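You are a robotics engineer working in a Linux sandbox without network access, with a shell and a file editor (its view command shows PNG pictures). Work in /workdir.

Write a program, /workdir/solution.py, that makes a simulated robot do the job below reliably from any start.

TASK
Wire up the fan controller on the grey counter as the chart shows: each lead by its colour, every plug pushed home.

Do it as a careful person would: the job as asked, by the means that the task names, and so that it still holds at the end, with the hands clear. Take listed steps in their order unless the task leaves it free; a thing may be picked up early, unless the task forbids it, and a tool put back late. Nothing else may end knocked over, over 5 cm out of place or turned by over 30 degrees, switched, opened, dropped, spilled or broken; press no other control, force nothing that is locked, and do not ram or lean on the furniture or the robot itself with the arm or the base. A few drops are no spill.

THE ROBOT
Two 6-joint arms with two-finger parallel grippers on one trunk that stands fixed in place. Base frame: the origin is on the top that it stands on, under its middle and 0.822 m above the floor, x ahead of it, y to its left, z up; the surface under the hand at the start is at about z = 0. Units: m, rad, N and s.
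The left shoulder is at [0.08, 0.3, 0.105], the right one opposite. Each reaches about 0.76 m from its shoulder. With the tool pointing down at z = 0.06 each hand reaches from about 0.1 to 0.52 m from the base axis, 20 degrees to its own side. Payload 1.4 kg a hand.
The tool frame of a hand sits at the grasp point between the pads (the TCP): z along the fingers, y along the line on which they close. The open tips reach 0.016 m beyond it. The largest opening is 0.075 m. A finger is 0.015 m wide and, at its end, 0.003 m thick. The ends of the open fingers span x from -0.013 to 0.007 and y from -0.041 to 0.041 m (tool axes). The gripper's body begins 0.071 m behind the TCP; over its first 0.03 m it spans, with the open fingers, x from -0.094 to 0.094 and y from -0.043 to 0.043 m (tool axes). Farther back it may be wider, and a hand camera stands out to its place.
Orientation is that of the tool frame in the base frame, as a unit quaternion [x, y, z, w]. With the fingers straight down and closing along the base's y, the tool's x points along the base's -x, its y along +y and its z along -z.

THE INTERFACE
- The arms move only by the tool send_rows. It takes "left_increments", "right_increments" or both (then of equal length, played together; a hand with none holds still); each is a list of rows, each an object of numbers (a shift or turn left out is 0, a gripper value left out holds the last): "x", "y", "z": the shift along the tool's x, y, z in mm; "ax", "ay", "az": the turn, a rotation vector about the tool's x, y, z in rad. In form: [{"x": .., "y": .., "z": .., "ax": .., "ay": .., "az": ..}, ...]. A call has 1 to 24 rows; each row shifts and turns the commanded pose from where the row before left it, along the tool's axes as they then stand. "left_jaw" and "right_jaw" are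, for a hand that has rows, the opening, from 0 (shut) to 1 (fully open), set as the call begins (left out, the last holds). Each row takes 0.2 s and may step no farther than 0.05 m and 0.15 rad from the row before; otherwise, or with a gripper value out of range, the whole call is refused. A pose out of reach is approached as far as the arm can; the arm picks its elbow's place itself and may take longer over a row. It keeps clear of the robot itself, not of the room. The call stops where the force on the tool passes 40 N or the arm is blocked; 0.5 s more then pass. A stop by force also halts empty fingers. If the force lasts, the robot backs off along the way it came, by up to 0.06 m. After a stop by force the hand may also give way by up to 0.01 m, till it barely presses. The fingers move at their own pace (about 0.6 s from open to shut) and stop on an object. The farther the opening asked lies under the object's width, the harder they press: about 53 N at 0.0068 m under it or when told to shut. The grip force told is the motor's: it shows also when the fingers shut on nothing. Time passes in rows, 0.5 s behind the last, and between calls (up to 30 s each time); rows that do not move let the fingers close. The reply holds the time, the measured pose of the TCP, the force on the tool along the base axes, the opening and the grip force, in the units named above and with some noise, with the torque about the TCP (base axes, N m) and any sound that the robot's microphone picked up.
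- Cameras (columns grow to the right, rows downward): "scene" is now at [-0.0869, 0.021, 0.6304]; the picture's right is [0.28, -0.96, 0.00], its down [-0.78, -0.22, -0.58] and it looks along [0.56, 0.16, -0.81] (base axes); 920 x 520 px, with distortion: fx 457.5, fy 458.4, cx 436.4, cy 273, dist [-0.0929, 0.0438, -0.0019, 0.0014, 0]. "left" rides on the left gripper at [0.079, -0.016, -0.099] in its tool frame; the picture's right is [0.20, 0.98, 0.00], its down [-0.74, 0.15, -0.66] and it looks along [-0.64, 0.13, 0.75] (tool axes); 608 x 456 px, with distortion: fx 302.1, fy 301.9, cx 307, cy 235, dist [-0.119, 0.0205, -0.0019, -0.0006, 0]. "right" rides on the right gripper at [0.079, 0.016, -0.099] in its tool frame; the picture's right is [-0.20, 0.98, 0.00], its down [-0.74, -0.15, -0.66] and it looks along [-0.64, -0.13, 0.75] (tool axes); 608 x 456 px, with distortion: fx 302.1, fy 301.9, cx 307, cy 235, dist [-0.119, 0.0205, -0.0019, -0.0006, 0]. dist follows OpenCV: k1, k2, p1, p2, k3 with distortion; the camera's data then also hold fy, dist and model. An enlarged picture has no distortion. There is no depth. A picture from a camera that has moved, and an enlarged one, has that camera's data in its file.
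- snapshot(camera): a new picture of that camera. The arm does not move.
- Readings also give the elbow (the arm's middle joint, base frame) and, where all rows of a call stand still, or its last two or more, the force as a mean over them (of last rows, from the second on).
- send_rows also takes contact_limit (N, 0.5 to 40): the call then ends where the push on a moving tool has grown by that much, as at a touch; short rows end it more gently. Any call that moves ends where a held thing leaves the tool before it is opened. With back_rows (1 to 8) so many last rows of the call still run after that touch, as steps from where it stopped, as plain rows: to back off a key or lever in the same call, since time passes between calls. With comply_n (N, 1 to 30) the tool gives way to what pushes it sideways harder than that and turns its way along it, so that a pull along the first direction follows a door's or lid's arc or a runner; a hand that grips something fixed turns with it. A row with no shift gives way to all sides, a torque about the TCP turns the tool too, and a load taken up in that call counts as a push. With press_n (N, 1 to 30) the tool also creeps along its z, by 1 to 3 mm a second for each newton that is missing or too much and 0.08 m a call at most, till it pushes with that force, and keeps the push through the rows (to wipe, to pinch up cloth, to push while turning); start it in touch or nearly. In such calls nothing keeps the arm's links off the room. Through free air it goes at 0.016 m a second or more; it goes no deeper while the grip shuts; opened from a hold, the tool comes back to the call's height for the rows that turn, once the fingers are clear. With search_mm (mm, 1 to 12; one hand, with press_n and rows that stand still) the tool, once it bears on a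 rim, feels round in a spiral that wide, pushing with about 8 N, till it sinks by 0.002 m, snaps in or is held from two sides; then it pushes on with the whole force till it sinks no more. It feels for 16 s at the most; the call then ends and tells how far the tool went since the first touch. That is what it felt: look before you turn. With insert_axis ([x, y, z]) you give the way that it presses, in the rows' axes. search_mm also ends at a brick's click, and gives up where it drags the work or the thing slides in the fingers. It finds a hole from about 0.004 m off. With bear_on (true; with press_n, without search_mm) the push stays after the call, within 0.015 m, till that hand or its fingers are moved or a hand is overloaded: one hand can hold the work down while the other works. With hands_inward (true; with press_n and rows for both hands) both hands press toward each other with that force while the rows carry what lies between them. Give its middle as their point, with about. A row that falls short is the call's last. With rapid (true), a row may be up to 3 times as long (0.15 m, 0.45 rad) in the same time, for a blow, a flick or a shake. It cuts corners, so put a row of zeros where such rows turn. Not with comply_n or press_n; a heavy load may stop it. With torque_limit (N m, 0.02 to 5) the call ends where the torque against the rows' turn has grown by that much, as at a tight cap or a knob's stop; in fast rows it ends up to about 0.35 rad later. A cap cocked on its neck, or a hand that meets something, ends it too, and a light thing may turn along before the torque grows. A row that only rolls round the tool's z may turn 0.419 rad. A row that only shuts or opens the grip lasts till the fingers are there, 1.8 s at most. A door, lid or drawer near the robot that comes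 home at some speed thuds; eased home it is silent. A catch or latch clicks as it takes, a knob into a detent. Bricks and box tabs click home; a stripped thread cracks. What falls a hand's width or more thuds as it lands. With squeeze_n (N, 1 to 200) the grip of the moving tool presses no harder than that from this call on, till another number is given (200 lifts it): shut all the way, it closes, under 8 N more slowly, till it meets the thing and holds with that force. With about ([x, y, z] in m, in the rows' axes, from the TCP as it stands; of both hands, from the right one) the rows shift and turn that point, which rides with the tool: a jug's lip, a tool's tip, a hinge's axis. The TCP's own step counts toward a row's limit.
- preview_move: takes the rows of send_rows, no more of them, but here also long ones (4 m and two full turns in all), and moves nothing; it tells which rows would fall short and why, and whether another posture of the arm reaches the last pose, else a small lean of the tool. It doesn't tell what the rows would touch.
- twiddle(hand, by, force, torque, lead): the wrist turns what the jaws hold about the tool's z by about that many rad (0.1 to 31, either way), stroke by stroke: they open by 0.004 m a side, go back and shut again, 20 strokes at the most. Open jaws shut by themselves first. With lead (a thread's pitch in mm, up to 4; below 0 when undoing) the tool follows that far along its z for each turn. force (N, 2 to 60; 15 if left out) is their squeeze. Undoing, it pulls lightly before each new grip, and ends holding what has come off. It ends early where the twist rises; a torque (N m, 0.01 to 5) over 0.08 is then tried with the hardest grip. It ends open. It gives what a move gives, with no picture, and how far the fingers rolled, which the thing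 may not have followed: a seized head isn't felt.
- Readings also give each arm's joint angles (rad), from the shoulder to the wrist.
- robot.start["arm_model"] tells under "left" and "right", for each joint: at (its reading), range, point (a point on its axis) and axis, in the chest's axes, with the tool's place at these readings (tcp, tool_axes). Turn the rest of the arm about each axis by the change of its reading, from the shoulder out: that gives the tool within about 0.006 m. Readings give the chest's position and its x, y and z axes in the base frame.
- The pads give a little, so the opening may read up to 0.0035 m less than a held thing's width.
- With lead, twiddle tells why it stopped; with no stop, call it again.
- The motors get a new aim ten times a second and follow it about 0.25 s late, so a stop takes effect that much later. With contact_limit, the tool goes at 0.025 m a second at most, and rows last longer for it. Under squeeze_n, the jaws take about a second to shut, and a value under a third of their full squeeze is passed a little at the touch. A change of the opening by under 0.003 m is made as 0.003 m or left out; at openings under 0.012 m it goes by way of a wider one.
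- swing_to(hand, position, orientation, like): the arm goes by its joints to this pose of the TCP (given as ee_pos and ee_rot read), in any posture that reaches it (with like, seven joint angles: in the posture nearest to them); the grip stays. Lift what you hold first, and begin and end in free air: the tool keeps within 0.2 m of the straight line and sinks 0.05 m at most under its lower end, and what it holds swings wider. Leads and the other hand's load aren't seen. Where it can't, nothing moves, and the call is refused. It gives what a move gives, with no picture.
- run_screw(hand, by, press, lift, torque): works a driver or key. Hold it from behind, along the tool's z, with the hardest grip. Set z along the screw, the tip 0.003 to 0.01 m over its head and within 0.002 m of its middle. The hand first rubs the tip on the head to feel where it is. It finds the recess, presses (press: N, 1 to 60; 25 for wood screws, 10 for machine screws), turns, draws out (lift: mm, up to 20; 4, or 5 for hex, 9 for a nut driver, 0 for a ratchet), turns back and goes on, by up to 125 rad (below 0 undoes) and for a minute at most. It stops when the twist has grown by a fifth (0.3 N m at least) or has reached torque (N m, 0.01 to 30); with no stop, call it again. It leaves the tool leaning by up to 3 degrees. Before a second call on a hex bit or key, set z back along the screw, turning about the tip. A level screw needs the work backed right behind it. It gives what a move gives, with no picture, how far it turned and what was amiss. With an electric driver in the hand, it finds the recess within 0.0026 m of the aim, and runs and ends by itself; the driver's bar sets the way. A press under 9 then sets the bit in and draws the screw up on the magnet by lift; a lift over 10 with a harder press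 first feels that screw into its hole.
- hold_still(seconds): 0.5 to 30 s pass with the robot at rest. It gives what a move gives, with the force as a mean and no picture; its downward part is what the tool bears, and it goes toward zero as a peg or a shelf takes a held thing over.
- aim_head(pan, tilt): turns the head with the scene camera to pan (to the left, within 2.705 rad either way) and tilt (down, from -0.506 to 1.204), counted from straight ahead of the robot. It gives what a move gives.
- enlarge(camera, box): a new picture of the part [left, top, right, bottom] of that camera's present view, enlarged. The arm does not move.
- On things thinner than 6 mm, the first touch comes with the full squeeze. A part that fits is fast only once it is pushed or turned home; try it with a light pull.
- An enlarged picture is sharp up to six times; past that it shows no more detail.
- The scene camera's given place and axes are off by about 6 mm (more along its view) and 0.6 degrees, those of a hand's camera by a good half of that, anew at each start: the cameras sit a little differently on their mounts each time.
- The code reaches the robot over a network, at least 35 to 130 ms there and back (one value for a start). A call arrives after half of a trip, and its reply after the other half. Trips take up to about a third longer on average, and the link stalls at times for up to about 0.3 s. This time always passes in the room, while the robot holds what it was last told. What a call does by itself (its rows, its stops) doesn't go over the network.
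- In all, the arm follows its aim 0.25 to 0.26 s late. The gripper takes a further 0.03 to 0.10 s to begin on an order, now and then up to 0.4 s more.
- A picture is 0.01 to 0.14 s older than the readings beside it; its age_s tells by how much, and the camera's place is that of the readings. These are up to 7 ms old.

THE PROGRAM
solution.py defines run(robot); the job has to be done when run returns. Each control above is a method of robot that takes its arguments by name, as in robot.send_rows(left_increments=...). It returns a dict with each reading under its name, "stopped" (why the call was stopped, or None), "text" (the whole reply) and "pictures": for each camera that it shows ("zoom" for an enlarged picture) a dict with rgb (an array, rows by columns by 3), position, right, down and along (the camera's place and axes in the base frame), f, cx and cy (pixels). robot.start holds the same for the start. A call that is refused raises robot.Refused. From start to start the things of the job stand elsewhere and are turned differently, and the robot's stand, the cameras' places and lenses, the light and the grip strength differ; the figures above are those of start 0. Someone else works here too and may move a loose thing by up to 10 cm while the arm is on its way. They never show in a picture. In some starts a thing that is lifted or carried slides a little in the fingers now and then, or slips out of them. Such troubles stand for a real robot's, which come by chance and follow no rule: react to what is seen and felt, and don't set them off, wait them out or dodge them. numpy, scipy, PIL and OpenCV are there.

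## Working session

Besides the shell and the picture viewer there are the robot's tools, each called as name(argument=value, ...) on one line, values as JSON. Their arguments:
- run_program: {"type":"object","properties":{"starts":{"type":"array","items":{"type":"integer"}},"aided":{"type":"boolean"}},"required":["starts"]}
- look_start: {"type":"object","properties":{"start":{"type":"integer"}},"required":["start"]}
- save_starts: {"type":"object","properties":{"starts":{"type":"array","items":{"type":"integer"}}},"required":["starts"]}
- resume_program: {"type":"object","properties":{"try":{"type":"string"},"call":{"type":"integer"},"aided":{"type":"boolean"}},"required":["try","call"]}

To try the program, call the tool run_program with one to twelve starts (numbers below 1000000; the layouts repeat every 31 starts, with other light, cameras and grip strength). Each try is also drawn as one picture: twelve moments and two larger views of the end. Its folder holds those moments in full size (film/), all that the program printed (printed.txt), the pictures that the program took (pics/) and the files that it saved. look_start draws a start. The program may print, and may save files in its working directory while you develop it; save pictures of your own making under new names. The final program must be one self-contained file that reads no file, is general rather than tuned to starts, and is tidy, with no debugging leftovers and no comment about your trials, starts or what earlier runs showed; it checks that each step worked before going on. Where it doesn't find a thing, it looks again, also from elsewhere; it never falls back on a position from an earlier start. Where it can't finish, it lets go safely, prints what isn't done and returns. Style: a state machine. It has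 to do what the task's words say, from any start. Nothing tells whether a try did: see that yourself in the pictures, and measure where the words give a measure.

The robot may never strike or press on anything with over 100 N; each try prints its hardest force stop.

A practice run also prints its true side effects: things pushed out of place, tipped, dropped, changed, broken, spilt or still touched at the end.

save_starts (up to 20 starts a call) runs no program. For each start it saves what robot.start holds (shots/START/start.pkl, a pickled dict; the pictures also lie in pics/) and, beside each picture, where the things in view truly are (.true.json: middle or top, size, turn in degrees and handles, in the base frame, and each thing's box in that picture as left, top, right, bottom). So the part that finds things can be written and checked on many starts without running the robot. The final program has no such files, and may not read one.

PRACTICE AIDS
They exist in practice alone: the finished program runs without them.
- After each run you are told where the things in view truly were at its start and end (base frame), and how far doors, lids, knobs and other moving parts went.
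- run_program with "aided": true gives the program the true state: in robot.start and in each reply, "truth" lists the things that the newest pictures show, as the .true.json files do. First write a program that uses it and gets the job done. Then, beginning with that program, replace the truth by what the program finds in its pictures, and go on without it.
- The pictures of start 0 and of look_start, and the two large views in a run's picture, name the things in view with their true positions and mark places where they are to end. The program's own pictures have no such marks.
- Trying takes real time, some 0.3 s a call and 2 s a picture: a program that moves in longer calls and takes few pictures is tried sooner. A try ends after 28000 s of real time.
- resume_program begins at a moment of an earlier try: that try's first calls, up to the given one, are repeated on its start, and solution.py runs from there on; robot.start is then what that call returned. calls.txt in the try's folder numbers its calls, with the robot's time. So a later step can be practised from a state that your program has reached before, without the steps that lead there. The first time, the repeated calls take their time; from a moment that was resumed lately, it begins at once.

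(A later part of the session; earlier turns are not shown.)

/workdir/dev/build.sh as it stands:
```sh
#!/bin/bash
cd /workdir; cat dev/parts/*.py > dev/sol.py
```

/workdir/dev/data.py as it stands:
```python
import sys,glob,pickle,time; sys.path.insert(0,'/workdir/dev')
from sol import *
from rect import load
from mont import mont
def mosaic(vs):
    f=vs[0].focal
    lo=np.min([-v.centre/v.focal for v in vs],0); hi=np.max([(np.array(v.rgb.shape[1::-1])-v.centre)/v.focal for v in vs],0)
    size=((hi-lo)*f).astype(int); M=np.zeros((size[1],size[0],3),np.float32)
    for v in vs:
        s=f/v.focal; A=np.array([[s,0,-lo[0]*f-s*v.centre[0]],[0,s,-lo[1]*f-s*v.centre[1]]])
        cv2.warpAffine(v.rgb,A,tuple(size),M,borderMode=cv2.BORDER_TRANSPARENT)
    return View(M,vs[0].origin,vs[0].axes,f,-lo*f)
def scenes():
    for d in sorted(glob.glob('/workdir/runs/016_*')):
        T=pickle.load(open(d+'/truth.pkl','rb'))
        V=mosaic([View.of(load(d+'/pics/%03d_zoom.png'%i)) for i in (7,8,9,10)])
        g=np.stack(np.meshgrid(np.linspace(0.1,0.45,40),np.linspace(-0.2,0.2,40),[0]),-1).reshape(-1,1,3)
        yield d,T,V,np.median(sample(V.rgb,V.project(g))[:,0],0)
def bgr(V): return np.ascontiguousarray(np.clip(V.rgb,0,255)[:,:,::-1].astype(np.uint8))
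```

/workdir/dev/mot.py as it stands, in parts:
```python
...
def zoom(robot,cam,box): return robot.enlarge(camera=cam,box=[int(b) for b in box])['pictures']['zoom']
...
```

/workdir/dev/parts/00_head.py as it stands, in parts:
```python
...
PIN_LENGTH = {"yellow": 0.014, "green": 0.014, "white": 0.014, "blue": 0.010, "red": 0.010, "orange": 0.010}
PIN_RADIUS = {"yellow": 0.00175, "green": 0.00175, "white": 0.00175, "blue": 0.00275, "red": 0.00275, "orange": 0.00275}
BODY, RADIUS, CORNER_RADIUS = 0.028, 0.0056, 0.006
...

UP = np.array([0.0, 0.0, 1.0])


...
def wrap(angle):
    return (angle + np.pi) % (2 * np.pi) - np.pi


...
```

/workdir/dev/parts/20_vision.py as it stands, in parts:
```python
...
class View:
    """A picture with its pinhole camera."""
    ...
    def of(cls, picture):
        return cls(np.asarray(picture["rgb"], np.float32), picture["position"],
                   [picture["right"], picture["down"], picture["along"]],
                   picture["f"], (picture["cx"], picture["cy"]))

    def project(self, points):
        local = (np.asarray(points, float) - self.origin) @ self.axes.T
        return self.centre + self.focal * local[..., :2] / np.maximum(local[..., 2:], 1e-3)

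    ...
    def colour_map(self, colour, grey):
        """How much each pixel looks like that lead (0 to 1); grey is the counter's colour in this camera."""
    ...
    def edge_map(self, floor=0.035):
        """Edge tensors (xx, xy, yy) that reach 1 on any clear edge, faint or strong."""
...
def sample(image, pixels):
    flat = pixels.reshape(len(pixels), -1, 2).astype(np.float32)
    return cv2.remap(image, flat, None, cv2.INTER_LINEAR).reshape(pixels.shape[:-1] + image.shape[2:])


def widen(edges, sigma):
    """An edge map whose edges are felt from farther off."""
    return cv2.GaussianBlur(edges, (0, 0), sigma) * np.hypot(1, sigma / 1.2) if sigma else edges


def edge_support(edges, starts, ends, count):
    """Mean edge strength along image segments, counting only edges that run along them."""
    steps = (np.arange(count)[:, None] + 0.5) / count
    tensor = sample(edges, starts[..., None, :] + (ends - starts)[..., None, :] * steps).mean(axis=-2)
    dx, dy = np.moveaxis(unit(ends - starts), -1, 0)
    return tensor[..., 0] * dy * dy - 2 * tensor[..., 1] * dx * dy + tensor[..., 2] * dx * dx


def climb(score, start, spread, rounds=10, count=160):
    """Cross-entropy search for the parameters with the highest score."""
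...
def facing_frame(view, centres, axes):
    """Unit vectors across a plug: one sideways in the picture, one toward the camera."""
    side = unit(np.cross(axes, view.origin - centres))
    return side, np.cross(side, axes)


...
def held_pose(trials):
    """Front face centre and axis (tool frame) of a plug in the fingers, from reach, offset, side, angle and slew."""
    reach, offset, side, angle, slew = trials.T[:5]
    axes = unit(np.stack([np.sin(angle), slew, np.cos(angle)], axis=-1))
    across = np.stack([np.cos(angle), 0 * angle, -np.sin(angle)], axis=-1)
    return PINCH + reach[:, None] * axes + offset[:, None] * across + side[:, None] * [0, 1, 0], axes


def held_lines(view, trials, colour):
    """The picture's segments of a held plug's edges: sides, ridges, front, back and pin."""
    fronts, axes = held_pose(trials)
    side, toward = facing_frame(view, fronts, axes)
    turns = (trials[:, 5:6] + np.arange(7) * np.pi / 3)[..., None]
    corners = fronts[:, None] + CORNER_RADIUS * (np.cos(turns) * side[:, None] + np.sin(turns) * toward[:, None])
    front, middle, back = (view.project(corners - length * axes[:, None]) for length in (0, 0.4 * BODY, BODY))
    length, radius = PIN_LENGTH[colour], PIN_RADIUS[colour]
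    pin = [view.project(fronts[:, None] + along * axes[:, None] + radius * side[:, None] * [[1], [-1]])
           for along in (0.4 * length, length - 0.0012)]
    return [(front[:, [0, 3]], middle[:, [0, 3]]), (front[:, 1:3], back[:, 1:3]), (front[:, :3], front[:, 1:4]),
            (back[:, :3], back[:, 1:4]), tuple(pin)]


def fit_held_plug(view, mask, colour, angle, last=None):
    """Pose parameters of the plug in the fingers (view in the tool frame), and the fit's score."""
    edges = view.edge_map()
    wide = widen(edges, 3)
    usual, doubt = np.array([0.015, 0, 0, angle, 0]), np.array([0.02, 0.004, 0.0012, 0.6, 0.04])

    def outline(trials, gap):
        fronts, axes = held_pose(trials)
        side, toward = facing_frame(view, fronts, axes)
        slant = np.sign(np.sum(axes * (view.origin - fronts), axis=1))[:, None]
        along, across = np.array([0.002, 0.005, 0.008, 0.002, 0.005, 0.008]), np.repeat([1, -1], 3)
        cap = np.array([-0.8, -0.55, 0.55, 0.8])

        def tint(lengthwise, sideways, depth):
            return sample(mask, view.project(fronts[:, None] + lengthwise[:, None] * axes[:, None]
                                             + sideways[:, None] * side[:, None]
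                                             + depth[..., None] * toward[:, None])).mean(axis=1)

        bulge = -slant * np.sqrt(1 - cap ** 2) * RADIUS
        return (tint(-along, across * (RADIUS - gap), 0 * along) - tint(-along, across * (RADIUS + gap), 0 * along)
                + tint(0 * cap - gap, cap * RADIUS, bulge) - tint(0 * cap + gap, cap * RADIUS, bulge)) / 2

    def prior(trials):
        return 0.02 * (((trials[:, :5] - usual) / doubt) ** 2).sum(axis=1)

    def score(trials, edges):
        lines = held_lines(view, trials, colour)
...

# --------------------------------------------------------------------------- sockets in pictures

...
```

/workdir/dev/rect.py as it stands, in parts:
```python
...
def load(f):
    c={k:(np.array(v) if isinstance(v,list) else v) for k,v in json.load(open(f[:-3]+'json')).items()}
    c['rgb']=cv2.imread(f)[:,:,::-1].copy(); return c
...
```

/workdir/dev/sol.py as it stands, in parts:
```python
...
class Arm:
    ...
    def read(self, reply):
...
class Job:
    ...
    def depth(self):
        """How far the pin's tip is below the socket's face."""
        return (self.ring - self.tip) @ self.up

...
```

View /workdir/view/m0.png

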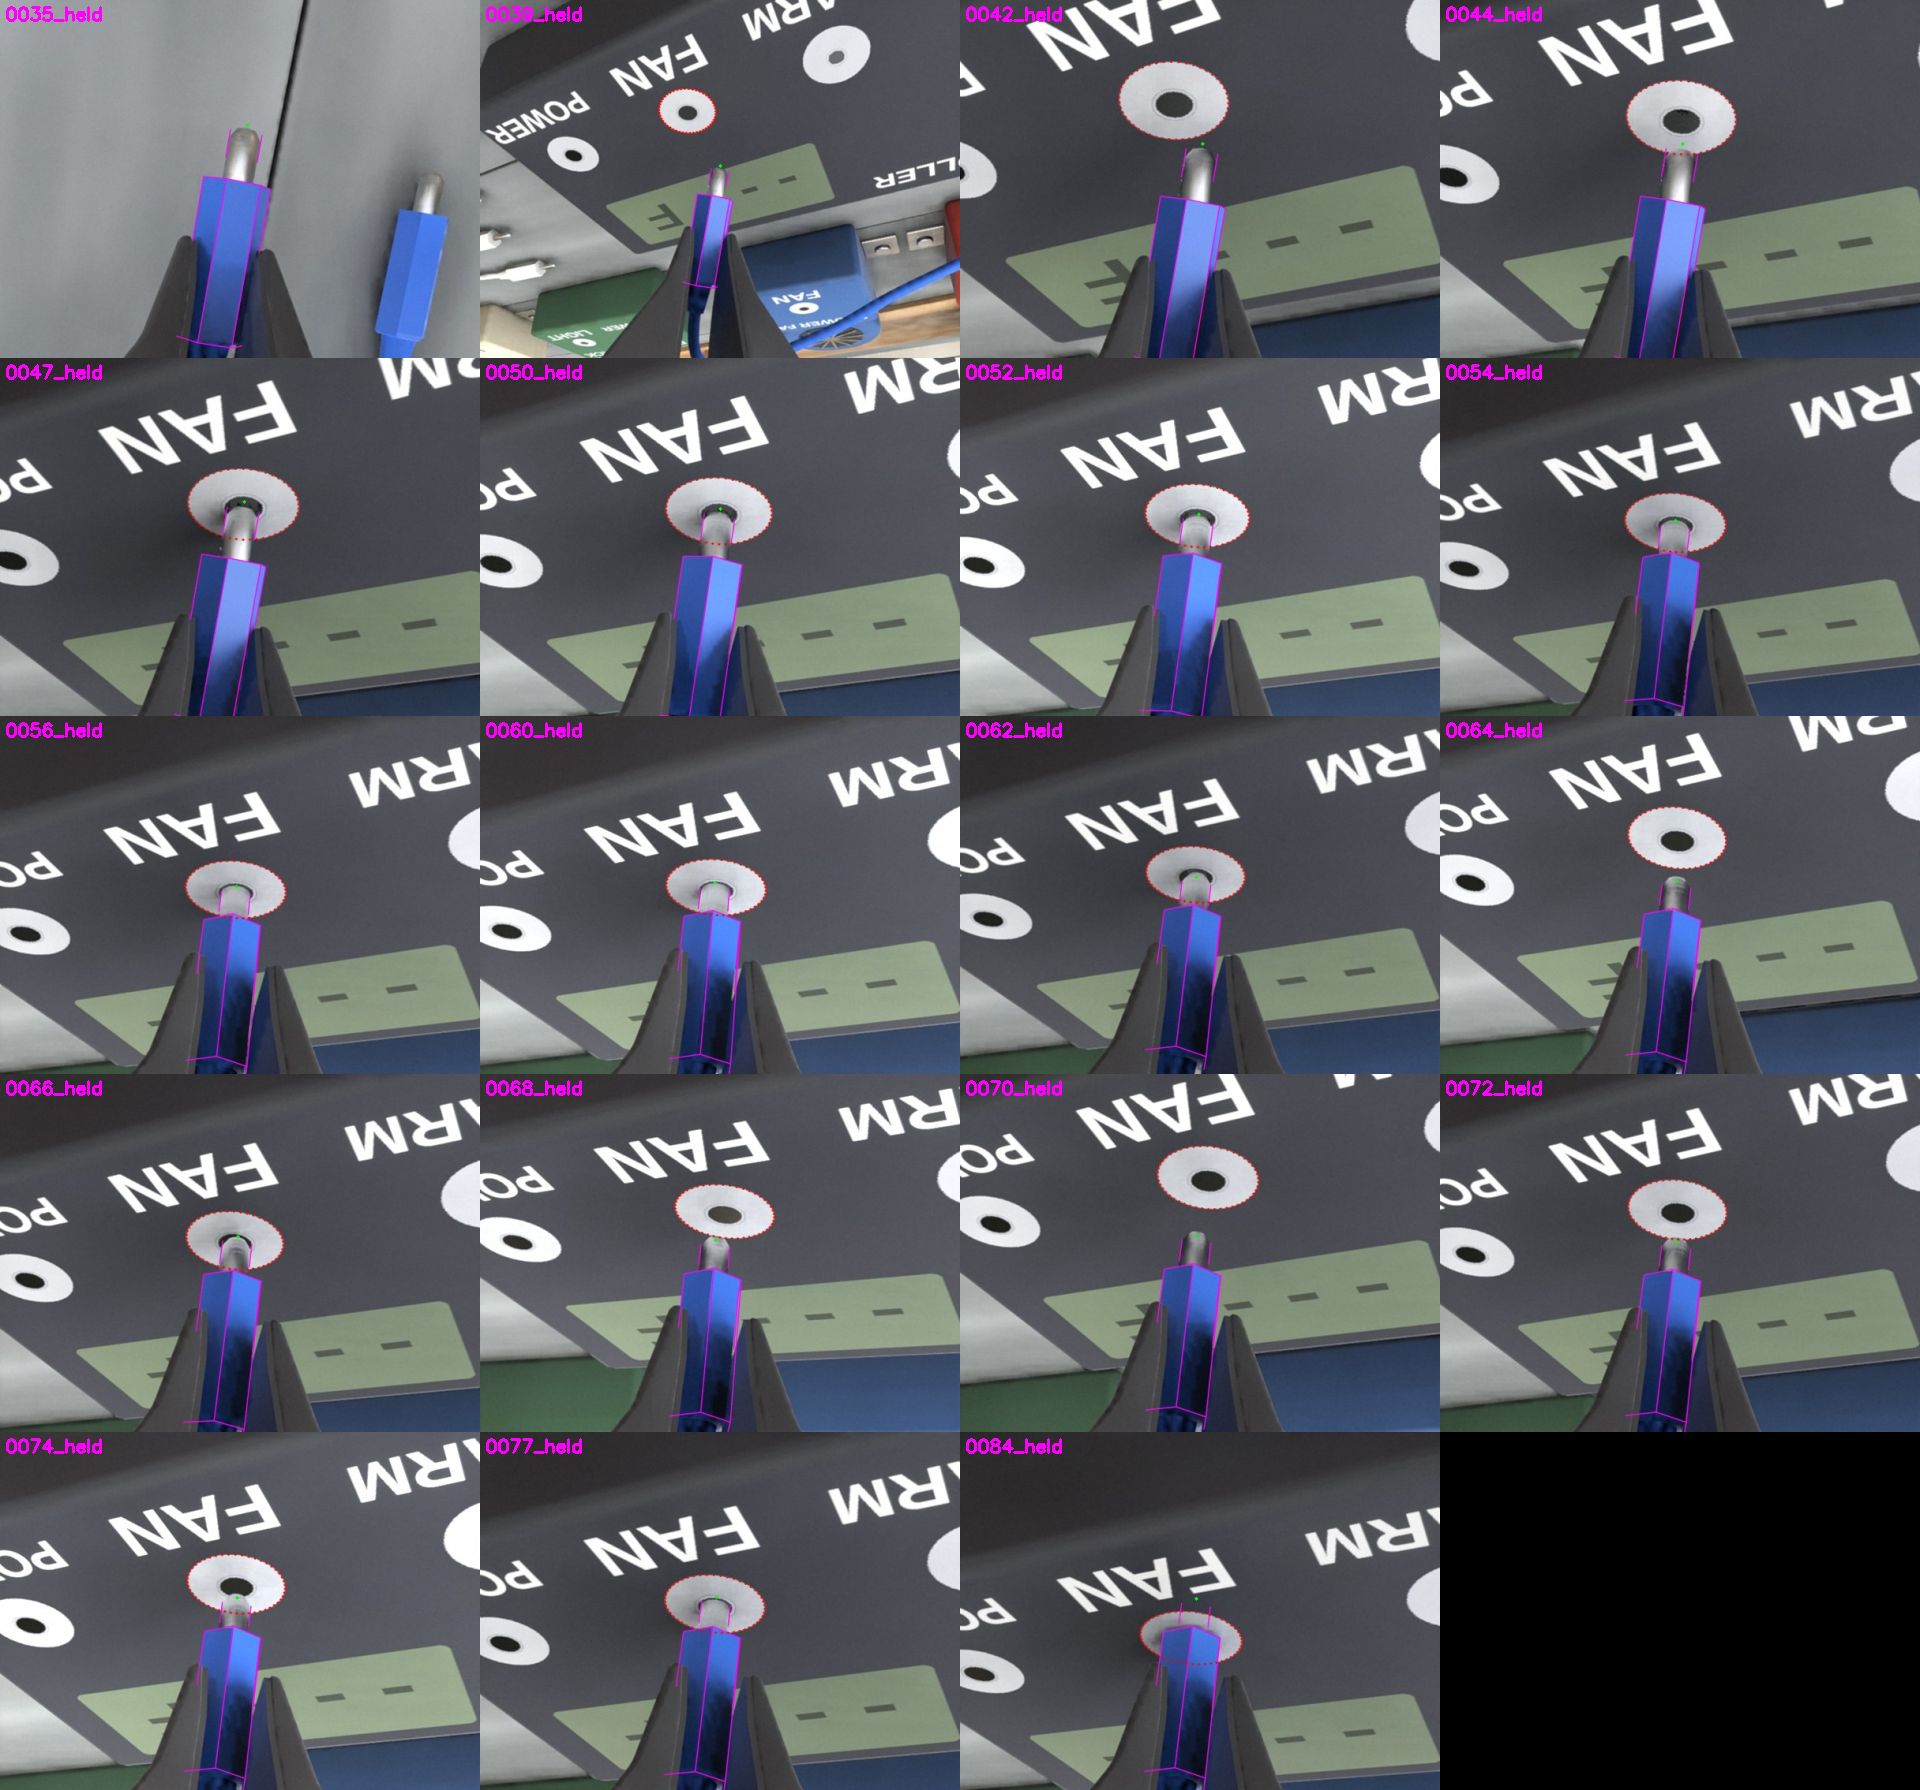

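View /workdir/view/m1.png

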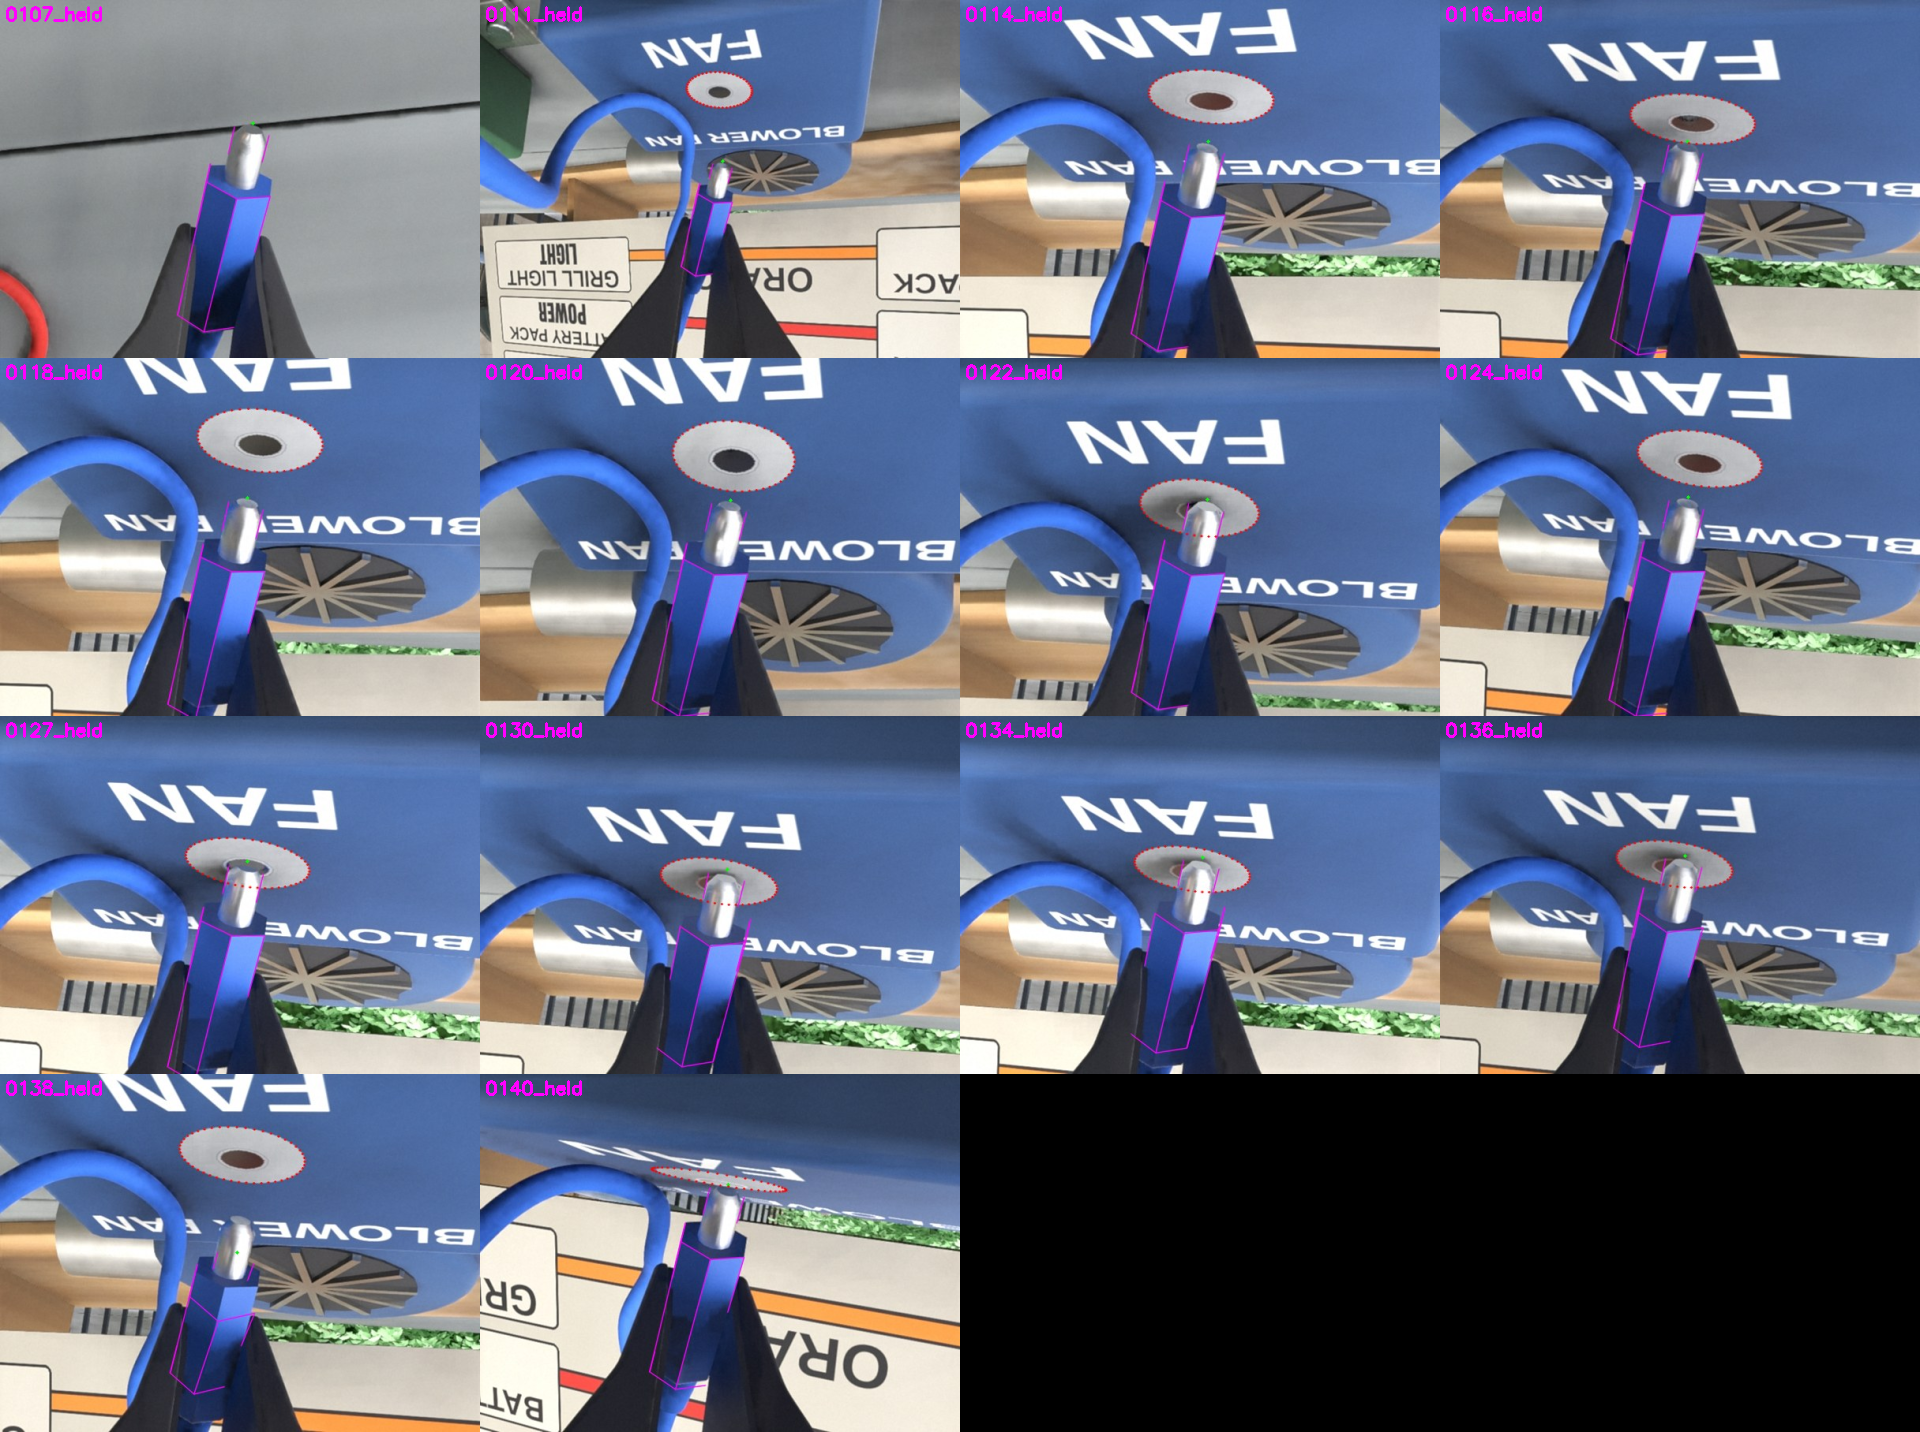

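View /workdir/view/m2.png

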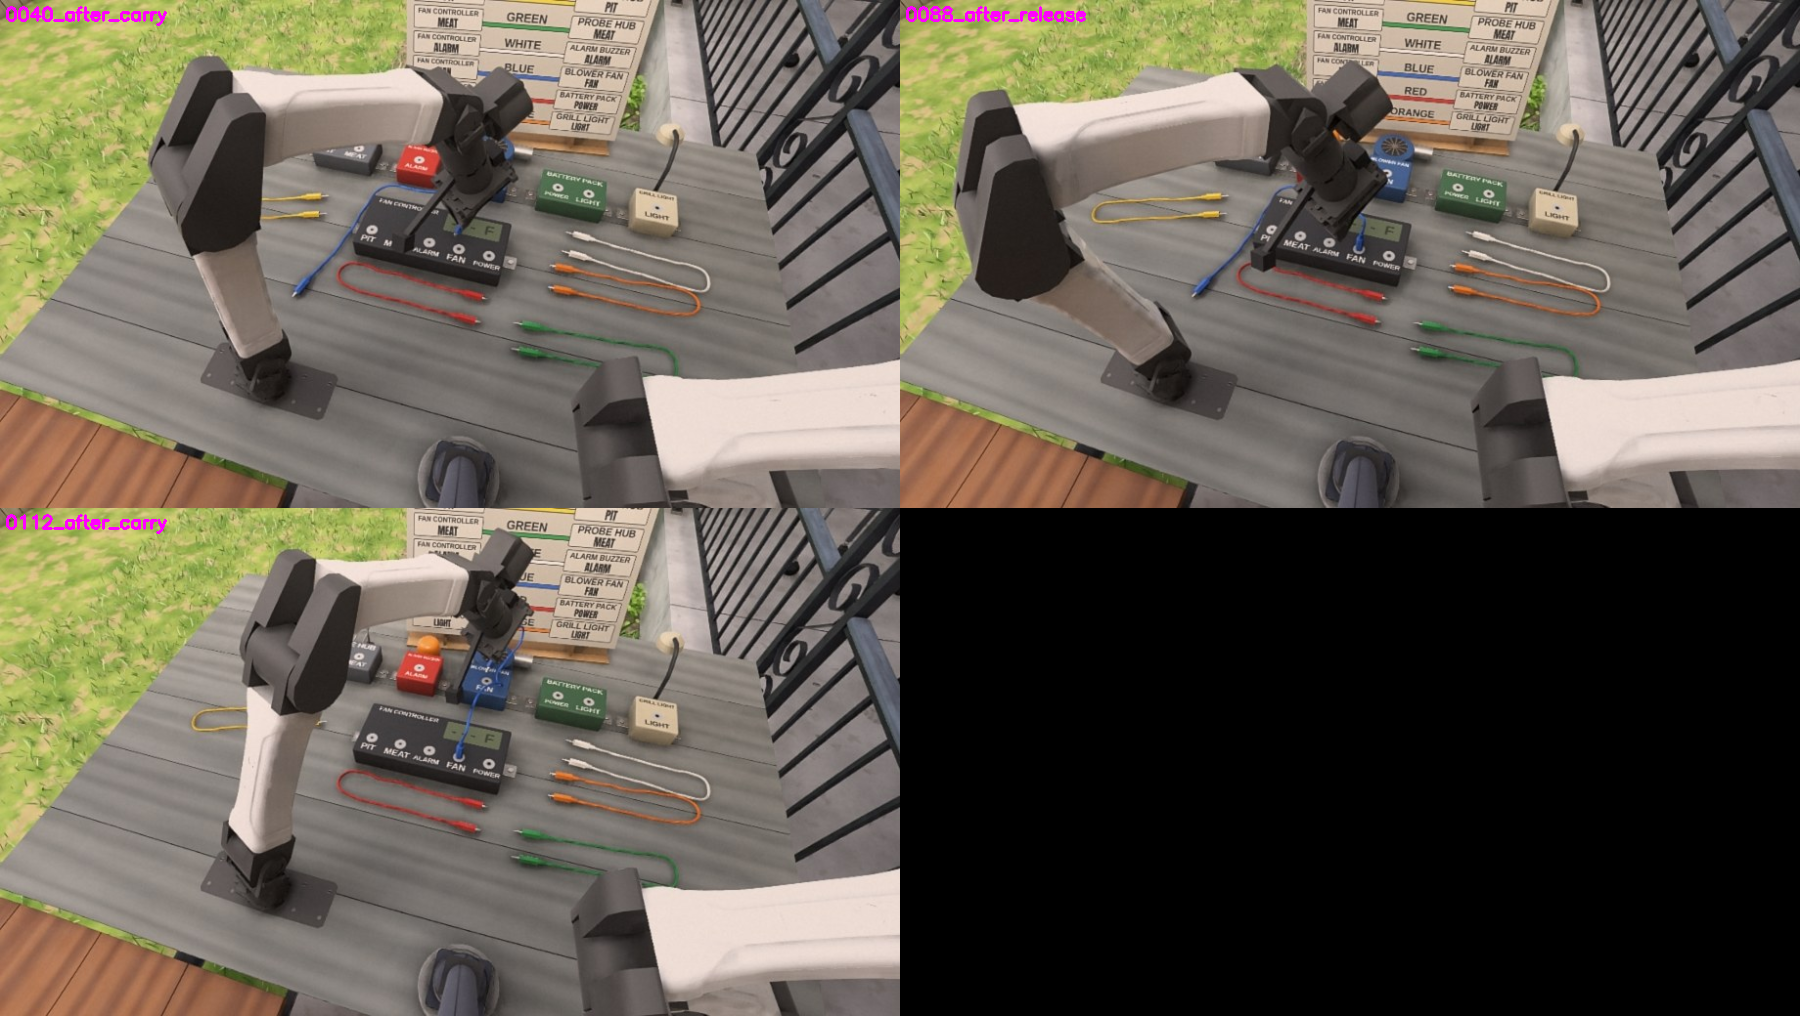

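```bash
cd /workdir && awk '$1>=44 && $1<=90' runs/027_start0/log.txt | grep "     \." | cut -c1-170; cat dev/rect.py | head -30; ls runs/027_start0/pics | head -50 | tr '\n' ' '
```

```text
  45   44   35      . send_ l 9  p [340.3  69.4  78.9] F [0.8 0.2 0.8] w 10.4 
  46   46   36      . send_ l 5  p [339.9  71.7  77.9] F [ 2.1 -1.3  1. ] w 10.4 
  48   48   38      . send_ l 5 {'squeeze_n': 1.5, 'left_jaw': 0.0} p [339.6  71.4  77.8] F [1.4 0.2 0.6] w 11.3 
  49   50   39      . send_ l 6  p [335.7  75.2  80.2] F [ 3.1 -1.7  2.1] w 11.0 
  51   52   42      . send_ l 6  p [331.   77.7  80.5] F [ 3.3 -1.8  1.8] w 11.0 
  53   53   44      . send_ l 6  p [327.   80.6  79.9] F [ 3.3 -0.6  2.7] w 11.0 
  55   55   46      . send_ l 6  p [325.   81.9  78.9] F [ 2.6 -0.8  2.5] w 11.0 
  57   57   48      . send_ l 5  p [325.3  81.5  78.9] F [ 1.7 -0.2  1.7] w 11.0 
  58   59   50      . send_ l 5 {'squeeze_n': 200, 'left_jaw': 0.0} p [325.8  81.8  78.9] F [2.  0.6 2.1] w 10.0 
  59   60   51      . send_ l 3  p [325.3  81.9  78.2] F [ 0.5 -0.7  4.2] w 10.0 
  61   62   54      . send_ l 5  p [325.   82.2  81.5] F [-0.1  0.7 -1.3] w 10.0 
  63   64   57      . send_ l 6  p [328.4  83.9  89.8] F [-2.   1.1 -0.7] w 10.0 
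  65   66   59      . send_ l 5  p [324.9  84.9  83.2] F [ 0.2 -0.6 -0.8] w 10.0 
  67   67   62      . send_ l 4  p [325.6  83.   85. ] F [0.5 0.1 0.8] w 10.0 
  69   69   64      . send_ l 4  p [329.7  79.4  89.4] F [-0.8  0.3 -1. ] w 10.0 
  71   71   66      . send_ l 5  p [326.8  83.5  87.3] F [1.4 0.2 1.4] w 10.0 
  73   72   69      . send_ l 4  p [326.9  84.2  84.2] F [-1.3  1.5 -1. ] w 10.0 
  75   74   72      . send_ l 7  p [325.9  84.   79.9] F [0.3 0.3 0.7] w 10.0 
  76   76   74      . send_ l 4  p [326.1  83.   78.4] F [-1.4  1.1  2.1] w 10.0 
  78   78   76      . send_ l 4  p [325.3  82.8  77.2] F [0.5 1.5 4.8] w 10.0 
  79   79   78      . send_ l 4  p [324.7  83.1  75.8] F [1.2 0.1 8.3] w 10.0 
  80   80   80      . send_ l 4  p [324.3  83.6  74.5] F [ 0.4  0.7 13.5] w 10.0 
  81   82   81      . send_ l 4  p [322.9  84.2  73.1] F [ 0.3 -0.1 15.3] w 10.0 
  82   83   83      . send_ l 4  p [322.1  84.2  69.1] F [ 2.  -0.6 12.1] w 10.0 ['heard: snap']
  83   84   84      . send_ l 4  p [320.8  85.3  66.8] F [ 0.9  1.  19.5] w 10.0 
  85   87   88      . send_ l 9  p [324.3  82.7  70.7] F [-0.7  1.3  3.9] w 10.0 
  86   89   89      . send_ l 5 {'left_jaw': 0.32} p [320.8  86.1  67.8] F [0.2 0.  0.3] w 24.0 
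  87   93   91      . send_ l 9 {'contact_limit': 5} p [293.  110.  134.6] F [ 0.1 -0.3 -0.8] w 24.0 
  89   94   92      . swing l 0  p [252.9 139.2 266.7] F [0.3 0.4 0.4] w 24.0 
  90   96   93      . swing l 0  p [194.3 343.  601.7] F [ 0.1 -0.2 -0.5] w 24.0 
import numpy as np, cv2, json
from mot import proj
def load(f):
    c={k:(np.array(v) if isinstance(v,list) else v) for k,v in json.load(open(f[:-3]+'json')).items()}
    c['rgb']=cv2.imread(f)[:,:,::-1].copy(); return c
def rect(c,x0,x1,y0,y1,z,res):
    xs=np.arange(x1,x0,-res); ys=np.arange(y1,y0,-res)
    P=np.stack(list(np.meshgrid(xs,ys,indexing='ij'))+[np.full((len(xs),len(ys)),z)],-1)
    u=proj(c,P).astype(np.float32)
    return cv2.remap(c['rgb'],u[...,0],u[...,1],cv2.INTER_LINEAR)
def ray(c,u):
    u=np.asarray(u,float); x=(u[...,0]-c['cx'])/c['f']; y=(u[...,1]-c['cy'])/c.get('fy',c['f'])
    if 'dist' in c:
        K=np.eye(3); p=cv2.undistortPoints(np.stack([x,y],-1).reshape(-1,1,2),K,np.array(c['dist'],float)).reshape(u.shape); x,y=p[...,0],p[...,1]
    return x[...,None]*c['right']+y[...,None]*c['down']+c['along']
def onz(c,u,z):
    d=ray(c,u); return c['position']+d*((z-c['position'][2])/d[...,2])[...,None]
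000_left.json 000_left.png 000_right.json 000_right.png 000_scene.json 000_scene.png 002_zoom.json 002_zoom.png 004_zoom.json 004_zoom.png 009_zoom.json 009_zoom.png 012_zoom.json 012_zoom.png 016_scene.json 016_scene.png 017_zoom.json 017_zoom.png 018_zoom.json 018_zoom.png 019_zoom.json 019_zoom.png 020_zoom.json 020_zoom.png 021_zoom.json 021_zoom.png 022_zoom.json 022_zoom.png 023_zoom.json 023_zoom.png 024_zoom.json 024_zoom.png 028_zoom.json 028_zoom.png 031_zoom.json 031_zoom.png 036_zoom.json 036_zoom.png 039_zoom.json 039_zoom.png 044_zoom.json 044_zoom.png 045_scene.json 045_scene.png 047_zoom.json 047_zoom.png 049_zoom.json 049_zoom.png 053_zoom.json 053_zoom.png 
```

```bash
cd /workdir && awk '$1>=124 && $1<=134' runs/027_start0/log.txt | grep "     \." | cut -c1-170; df -h /workdir | tail -1; du -sh runs; python - <<'E'
import cv2,json,glob
import numpy as np
fs=sorted(glob.glob('/workdir/runs/027_start0/pics/*zoom.png'))
print(len(fs),[f[-12:-9] for f in fs])
a=[cv2.imread(f) for f in fs]
print(a[-5].shape)
ims=[cv2.imread('/workdir/runs/027_start0/pics/%s_zoom.png'%n) for n in ('039','053')]
print([i.shape for i in ims])
E
```

```text
 125  134  127      . send_ l 9  p [530.7  64.1  72.9] F [ 0.7 -1.   0.9] w 10.0 
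 126  135  128      . send_ l 6  p [530.2  64.2  72. ] F [0.4 0.  0. ] w 10.0 
 128  137  130      . send_ l 5 {'squeeze_n': 1.5, 'left_jaw': 0.0} p [530.3  64.5  71.9] F [ 1.4 -0.3  0.4] w 10.9 
 129  139  131      . send_ l 6  p [523.4  68.3  72.6] F [ 2.9 -1.3  1.1] w 10.9 
 131  141  132      . send_ l 4  p [523.9  68.9  71.9] F [ 1.1 -1.1  0.6] w 10.9 
 132  142  133      . send_ l 5 {'squeeze_n': 200, 'left_jaw': 0.0} p [524.   69.   71.8] F [ 1.5 -0.9  0.5] w 10.0 
 133  144  133      . send_ l 4  p [523.4  68.9  70.8] F [-1.2  0.5  1.8] w 10.0 
/dev/vda        252G  2.1G   80G   3% /
514M	runs
61 ['002', '004', '009', '012', '017', '018', '019', '020', '021', '022', '023', '024', '028', '031', '036', '039', '044', '047', '049', '053', '057', '059', '061', '064', '068', '071', '073', '075', '078', '080', '082', '085', '088', '097', '105', '106', '107', '108', '112', '115', '120', '124', '129', '132', '134', '136', '139', '141', '143', '147', '150', '155', '157', '159', '161', '164', '166', '168', '170', '174', '176']
(454, 608, 3)
[(454, 608, 3), (454, 608, 3)]
```

```bash
cd /workdir && python - <<'E'
import re
p='dev/parts/20_vision.py'; s=open(p).read()
a=s.index('def held_lines'); b=s.index('# --------------------------------------------------------------------------- sockets in pictures')
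s=s[:a]+'''def held_lines(view, trials, colour):
    """The picture's segments of a held plug's edges: sides, ridges, front, back and pin."""
    fronts, axes = held_pose(trials)
    side, toward = facing_frame(view, fronts, axes)
    turns = (wrap(6 * trials[:, 5:6]) / 6 + np.arange(4) * np.pi / 3)[..., None]
    corners = fronts[:, None] + CORNER_RADIUS * (np.cos(turns) * side[:, None] + np.sin(turns) * toward[:, None])
    front, middle, back = (view.project(corners - length * axes[:, None]) for length in (0, 0.4 * BODY, BODY))
    length, radius = PIN_LENGTH[colour], PIN_RADIUS[colour]
    pin = [view.project(fronts[:, None] + along * axes[:, None] + radius * side[:, None] * [[1], [-1]])
           for along in (0.3 * length, length - 0.002)]
    return [(front[:, [0, 3]], middle[:, [0, 3]]), (front[:, 1:3], back[:, 1:3]), (front[:, :3], front[:, 1:]),
            (back[:, :3], back[:, 1:]), tuple(pin)]


def held_outline(view, mask, trials, gap):
    """How sharply a colour map ends at the sides and the front of a held plug."""
    fronts, axes = held_pose(trials)
    side, toward = facing_frame(view, fronts, axes)
    slant = np.sign(np.sum(axes * (view.origin - fronts), axis=1))[:, None]
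    along, across = np.tile([0.002, 0.005, 0.008], 2), np.repeat([1, -1], 3)
    cap = np.array([-0.8, -0.55, 0.55, 0.8])

    def tint(lengthwise, sideways, depth):
        points = (fronts[:, None] + lengthwise[:, None] * axes[:, None]
                  + sideways[:, None] * side[:, None] + depth[..., None] * toward[:, None])
        return sample(mask, view.project(points)).mean(axis=1)

    bulge = -slant * np.sqrt(1 - cap ** 2) * RADIUS
    return (tint(-along, across * (RADIUS - gap), 0 * along) - tint(-along, across * (RADIUS + gap), 0 * along)
            + tint(0 * cap - gap, cap * RADIUS, bulge) - tint(0 * cap + gap, cap * RADIUS, bulge)) / 2


def fit_held_plug(view, mask, colour, usual, doubt, floor=None):
    """Pose parameters of the plug in the fingers (view in the tool frame), and the fit's score.

    The usual pose is kept unless the picture speaks against it. floor is a point and normal that the tip rests on.
    """
    edges = view.edge_map()
    wide = widen(edges, 3)

    def likeness(trials, edges):
        lines = held_lines(view, trials, colour)
        sides, ridges, front, back, pin = (edge_support(edges, *ends, 10) for ends in lines)
        front, back = (np.average(edge, axis=1, weights=norm(np.subtract(*ends), axis=-1) + 1e-6)
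                       for edge, ends in zip((front, back), lines[2:]))
        return ((2 * sides.mean(axis=1) + 1.5 * ridges.mean(axis=1) + 2.5 * front + 0.7 * back + pin.mean(axis=1)) / 7.7
                + 0.4 * held_outline(view, mask, trials, 0.0012))

    def score(trials, edges):
        surprise = (((trials - usual)[:, :5] / doubt) ** 2).sum(axis=1)
        if floor is not None:
            fronts, axes = held_pose(trials)
            surprise += ((fronts + PIN_LENGTH[colour] * axes - floor[0]) @ floor[1] / 0.001) ** 2
        return likeness(trials, edges) - 0.02 * surprise

    def refine(pose):
        pose, _ = climb(lambda t: score(t, wide), pose, [0.0012, 0.0015, 0.0006, min(doubt[3], 0.1), 0.02, 0.15], 8)
        return climb(lambda t: score(t, edges), pose, [0.0005, 0.0008, 0.0002, 0.04, 0.01, 0.05], 10)

    fits = [(usual, score(usual[None], edges)[0] + 0.05), refine(usual)]
    if fits[1][1] < 0.9:
        trials = usual + np.random.default_rng(1).standard_normal((8000, 6)) * [*doubt * [1.3, 0.7, 0.7, 1, 0.7], 1]
        fits += [refine(trial) for trial in trials[np.argsort(-score(trials, widen(edges, 5)))[:2]]]
    pose = max(fits, key=lambda fit: fit[1])[0]
    return pose, likeness(pose[None], edges)[0]


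'''+s[b:]
open(p,'w').write(s)
p='dev/parts/00_head.py'; s=open(p).read()
s=s.replace('''
UP = np.array''','''
# How far off a held plug may be from the expected reach, offset, side, angle and slew.
DOUBT_TAKEN = np.array([0.005, 0.002, 0.0012, 0.10, 0.04])
DOUBT_FIRM = np.array([0.002, 0.002, 0.0010, 0.04, 0.02])
DOUBT_TURNING = np.array([0.002, 0.002, 0.0008, 0.12, 0.02])
DOUBT_SLIPPED = np.array([0.007, 0.004, 0.0012, 0.35, 0.04])

UP = np.array''')
open(p,'w').write(s)
E
sh dev/build.sh; cat > dev/t6.py <<'E'
import sys; sys.path.insert(0,'/workdir/dev')
from data import *
np.set_printoptions(precision=1,suppress=True,linewidth=200)
d=pickle.load(open('/workdir/runs/027_start0/st/88.pkl','rb'))['arms']['left']; lens=d['lens']
def V(n):
    v=View.of(load('/workdir/runs/027_start0/pics/%s_zoom.png'%n)); return View(v.rgb,lens.origin,lens.axes,v.focal,v.centre)
for first,a0,rest in (('124',86,'129 132 134 136 139 141 143'),('039',57,'044 047 049'),('064',26,'071 073 075 078 080 082 085')):
    v=V(first); t=time.time(); p,s=fit_held_plug(v,v.colour_map('blue',d['grey']),'blue',np.array([0.019,-0.002,0,np.radians(a0),0,0]),DOUBT_TAKEN)
    print(first,p[:3]*1000,np.degrees(p[3:]),round(s,2),round(time.time()-t,2))
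    for n in rest.split():
        v=V(n); t=time.time(); p,s=fit_held_plug(v,v.colour_map('blue',d['grey']),'blue',p,DOUBT_FIRM)
        print('  ',n,p[:3]*1000,np.degrees(p[3:]),round(s,2),round(time.time()-t,2))
E
python dev/t6.py
```

```text
124 [17.5 -2.6  0.2] [88.7 -0.5 27.8] 1.04 0.06
   129 [18.2 -1.8  0.1] [89.7 -0.5 29.1] 0.85 0.18
   132 [18.4 -1.5  0.1] [89.9 -0.5 28.3] 0.79 0.17
   134 [18.4 -1.5  0.1] [89.9 -0.5 28.3] 0.69 0.18
   136 [18.4 -1.5  0.1] [89.9 -0.5 28.3] 0.73 0.17
   139 [18.4 -1.5  0.1] [89.9 -0.5 28.3] 0.72 0.17
   141 [18.4 -1.5  0.1] [89.9 -0.5 28.3] 0.7 0.17
   143 [18.4 -1.5  0.1] [89.9 -0.5 28.3] 0.69 0.16
039 [18.2 -3.2  0.1] [ 56.    0.3 -11.2] 1.13 0.05
   044 [18.3 -3.3  0. ] [ 55.7   0.  -17.6] 0.98 0.05
   047 [18.3 -3.3  0. ] [ 55.7   0.  -17.6] 1.0 0.05
   049 [18.3 -3.3  0. ] [ 55.7   0.  -17.6] 0.99 0.05
064 [16.9 -3.8 -0.5] [ 24.8   0.5 -28.7] 0.93 0.05
   071 [16.9 -3.8 -0.5] [ 24.8   0.5 -28.7] 0.87 0.05
   073 [16.9 -3.8 -0.5] [ 24.8   0.5 -28.7] 0.9 0.05
   075 [17.2 -4.7 -0.4] [ 25.8   0.8 -29.1] 0.92 0.05
   078 [17.2 -4.7 -0.4] [ 25.8   0.8 -29.1] 0.92 0.05
   080 [17.2 -4.7 -0.4] [ 25.8   0.8 -29.1] 0.93 0.05
   082 [17.2 -4.7 -0.4] [ 25.8   0.8 -29.1] 0.92 0.05
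   085 [17.2 -4.7 -0.4] [ 25.8   0.8 -29.1] 0.9 0.06
```

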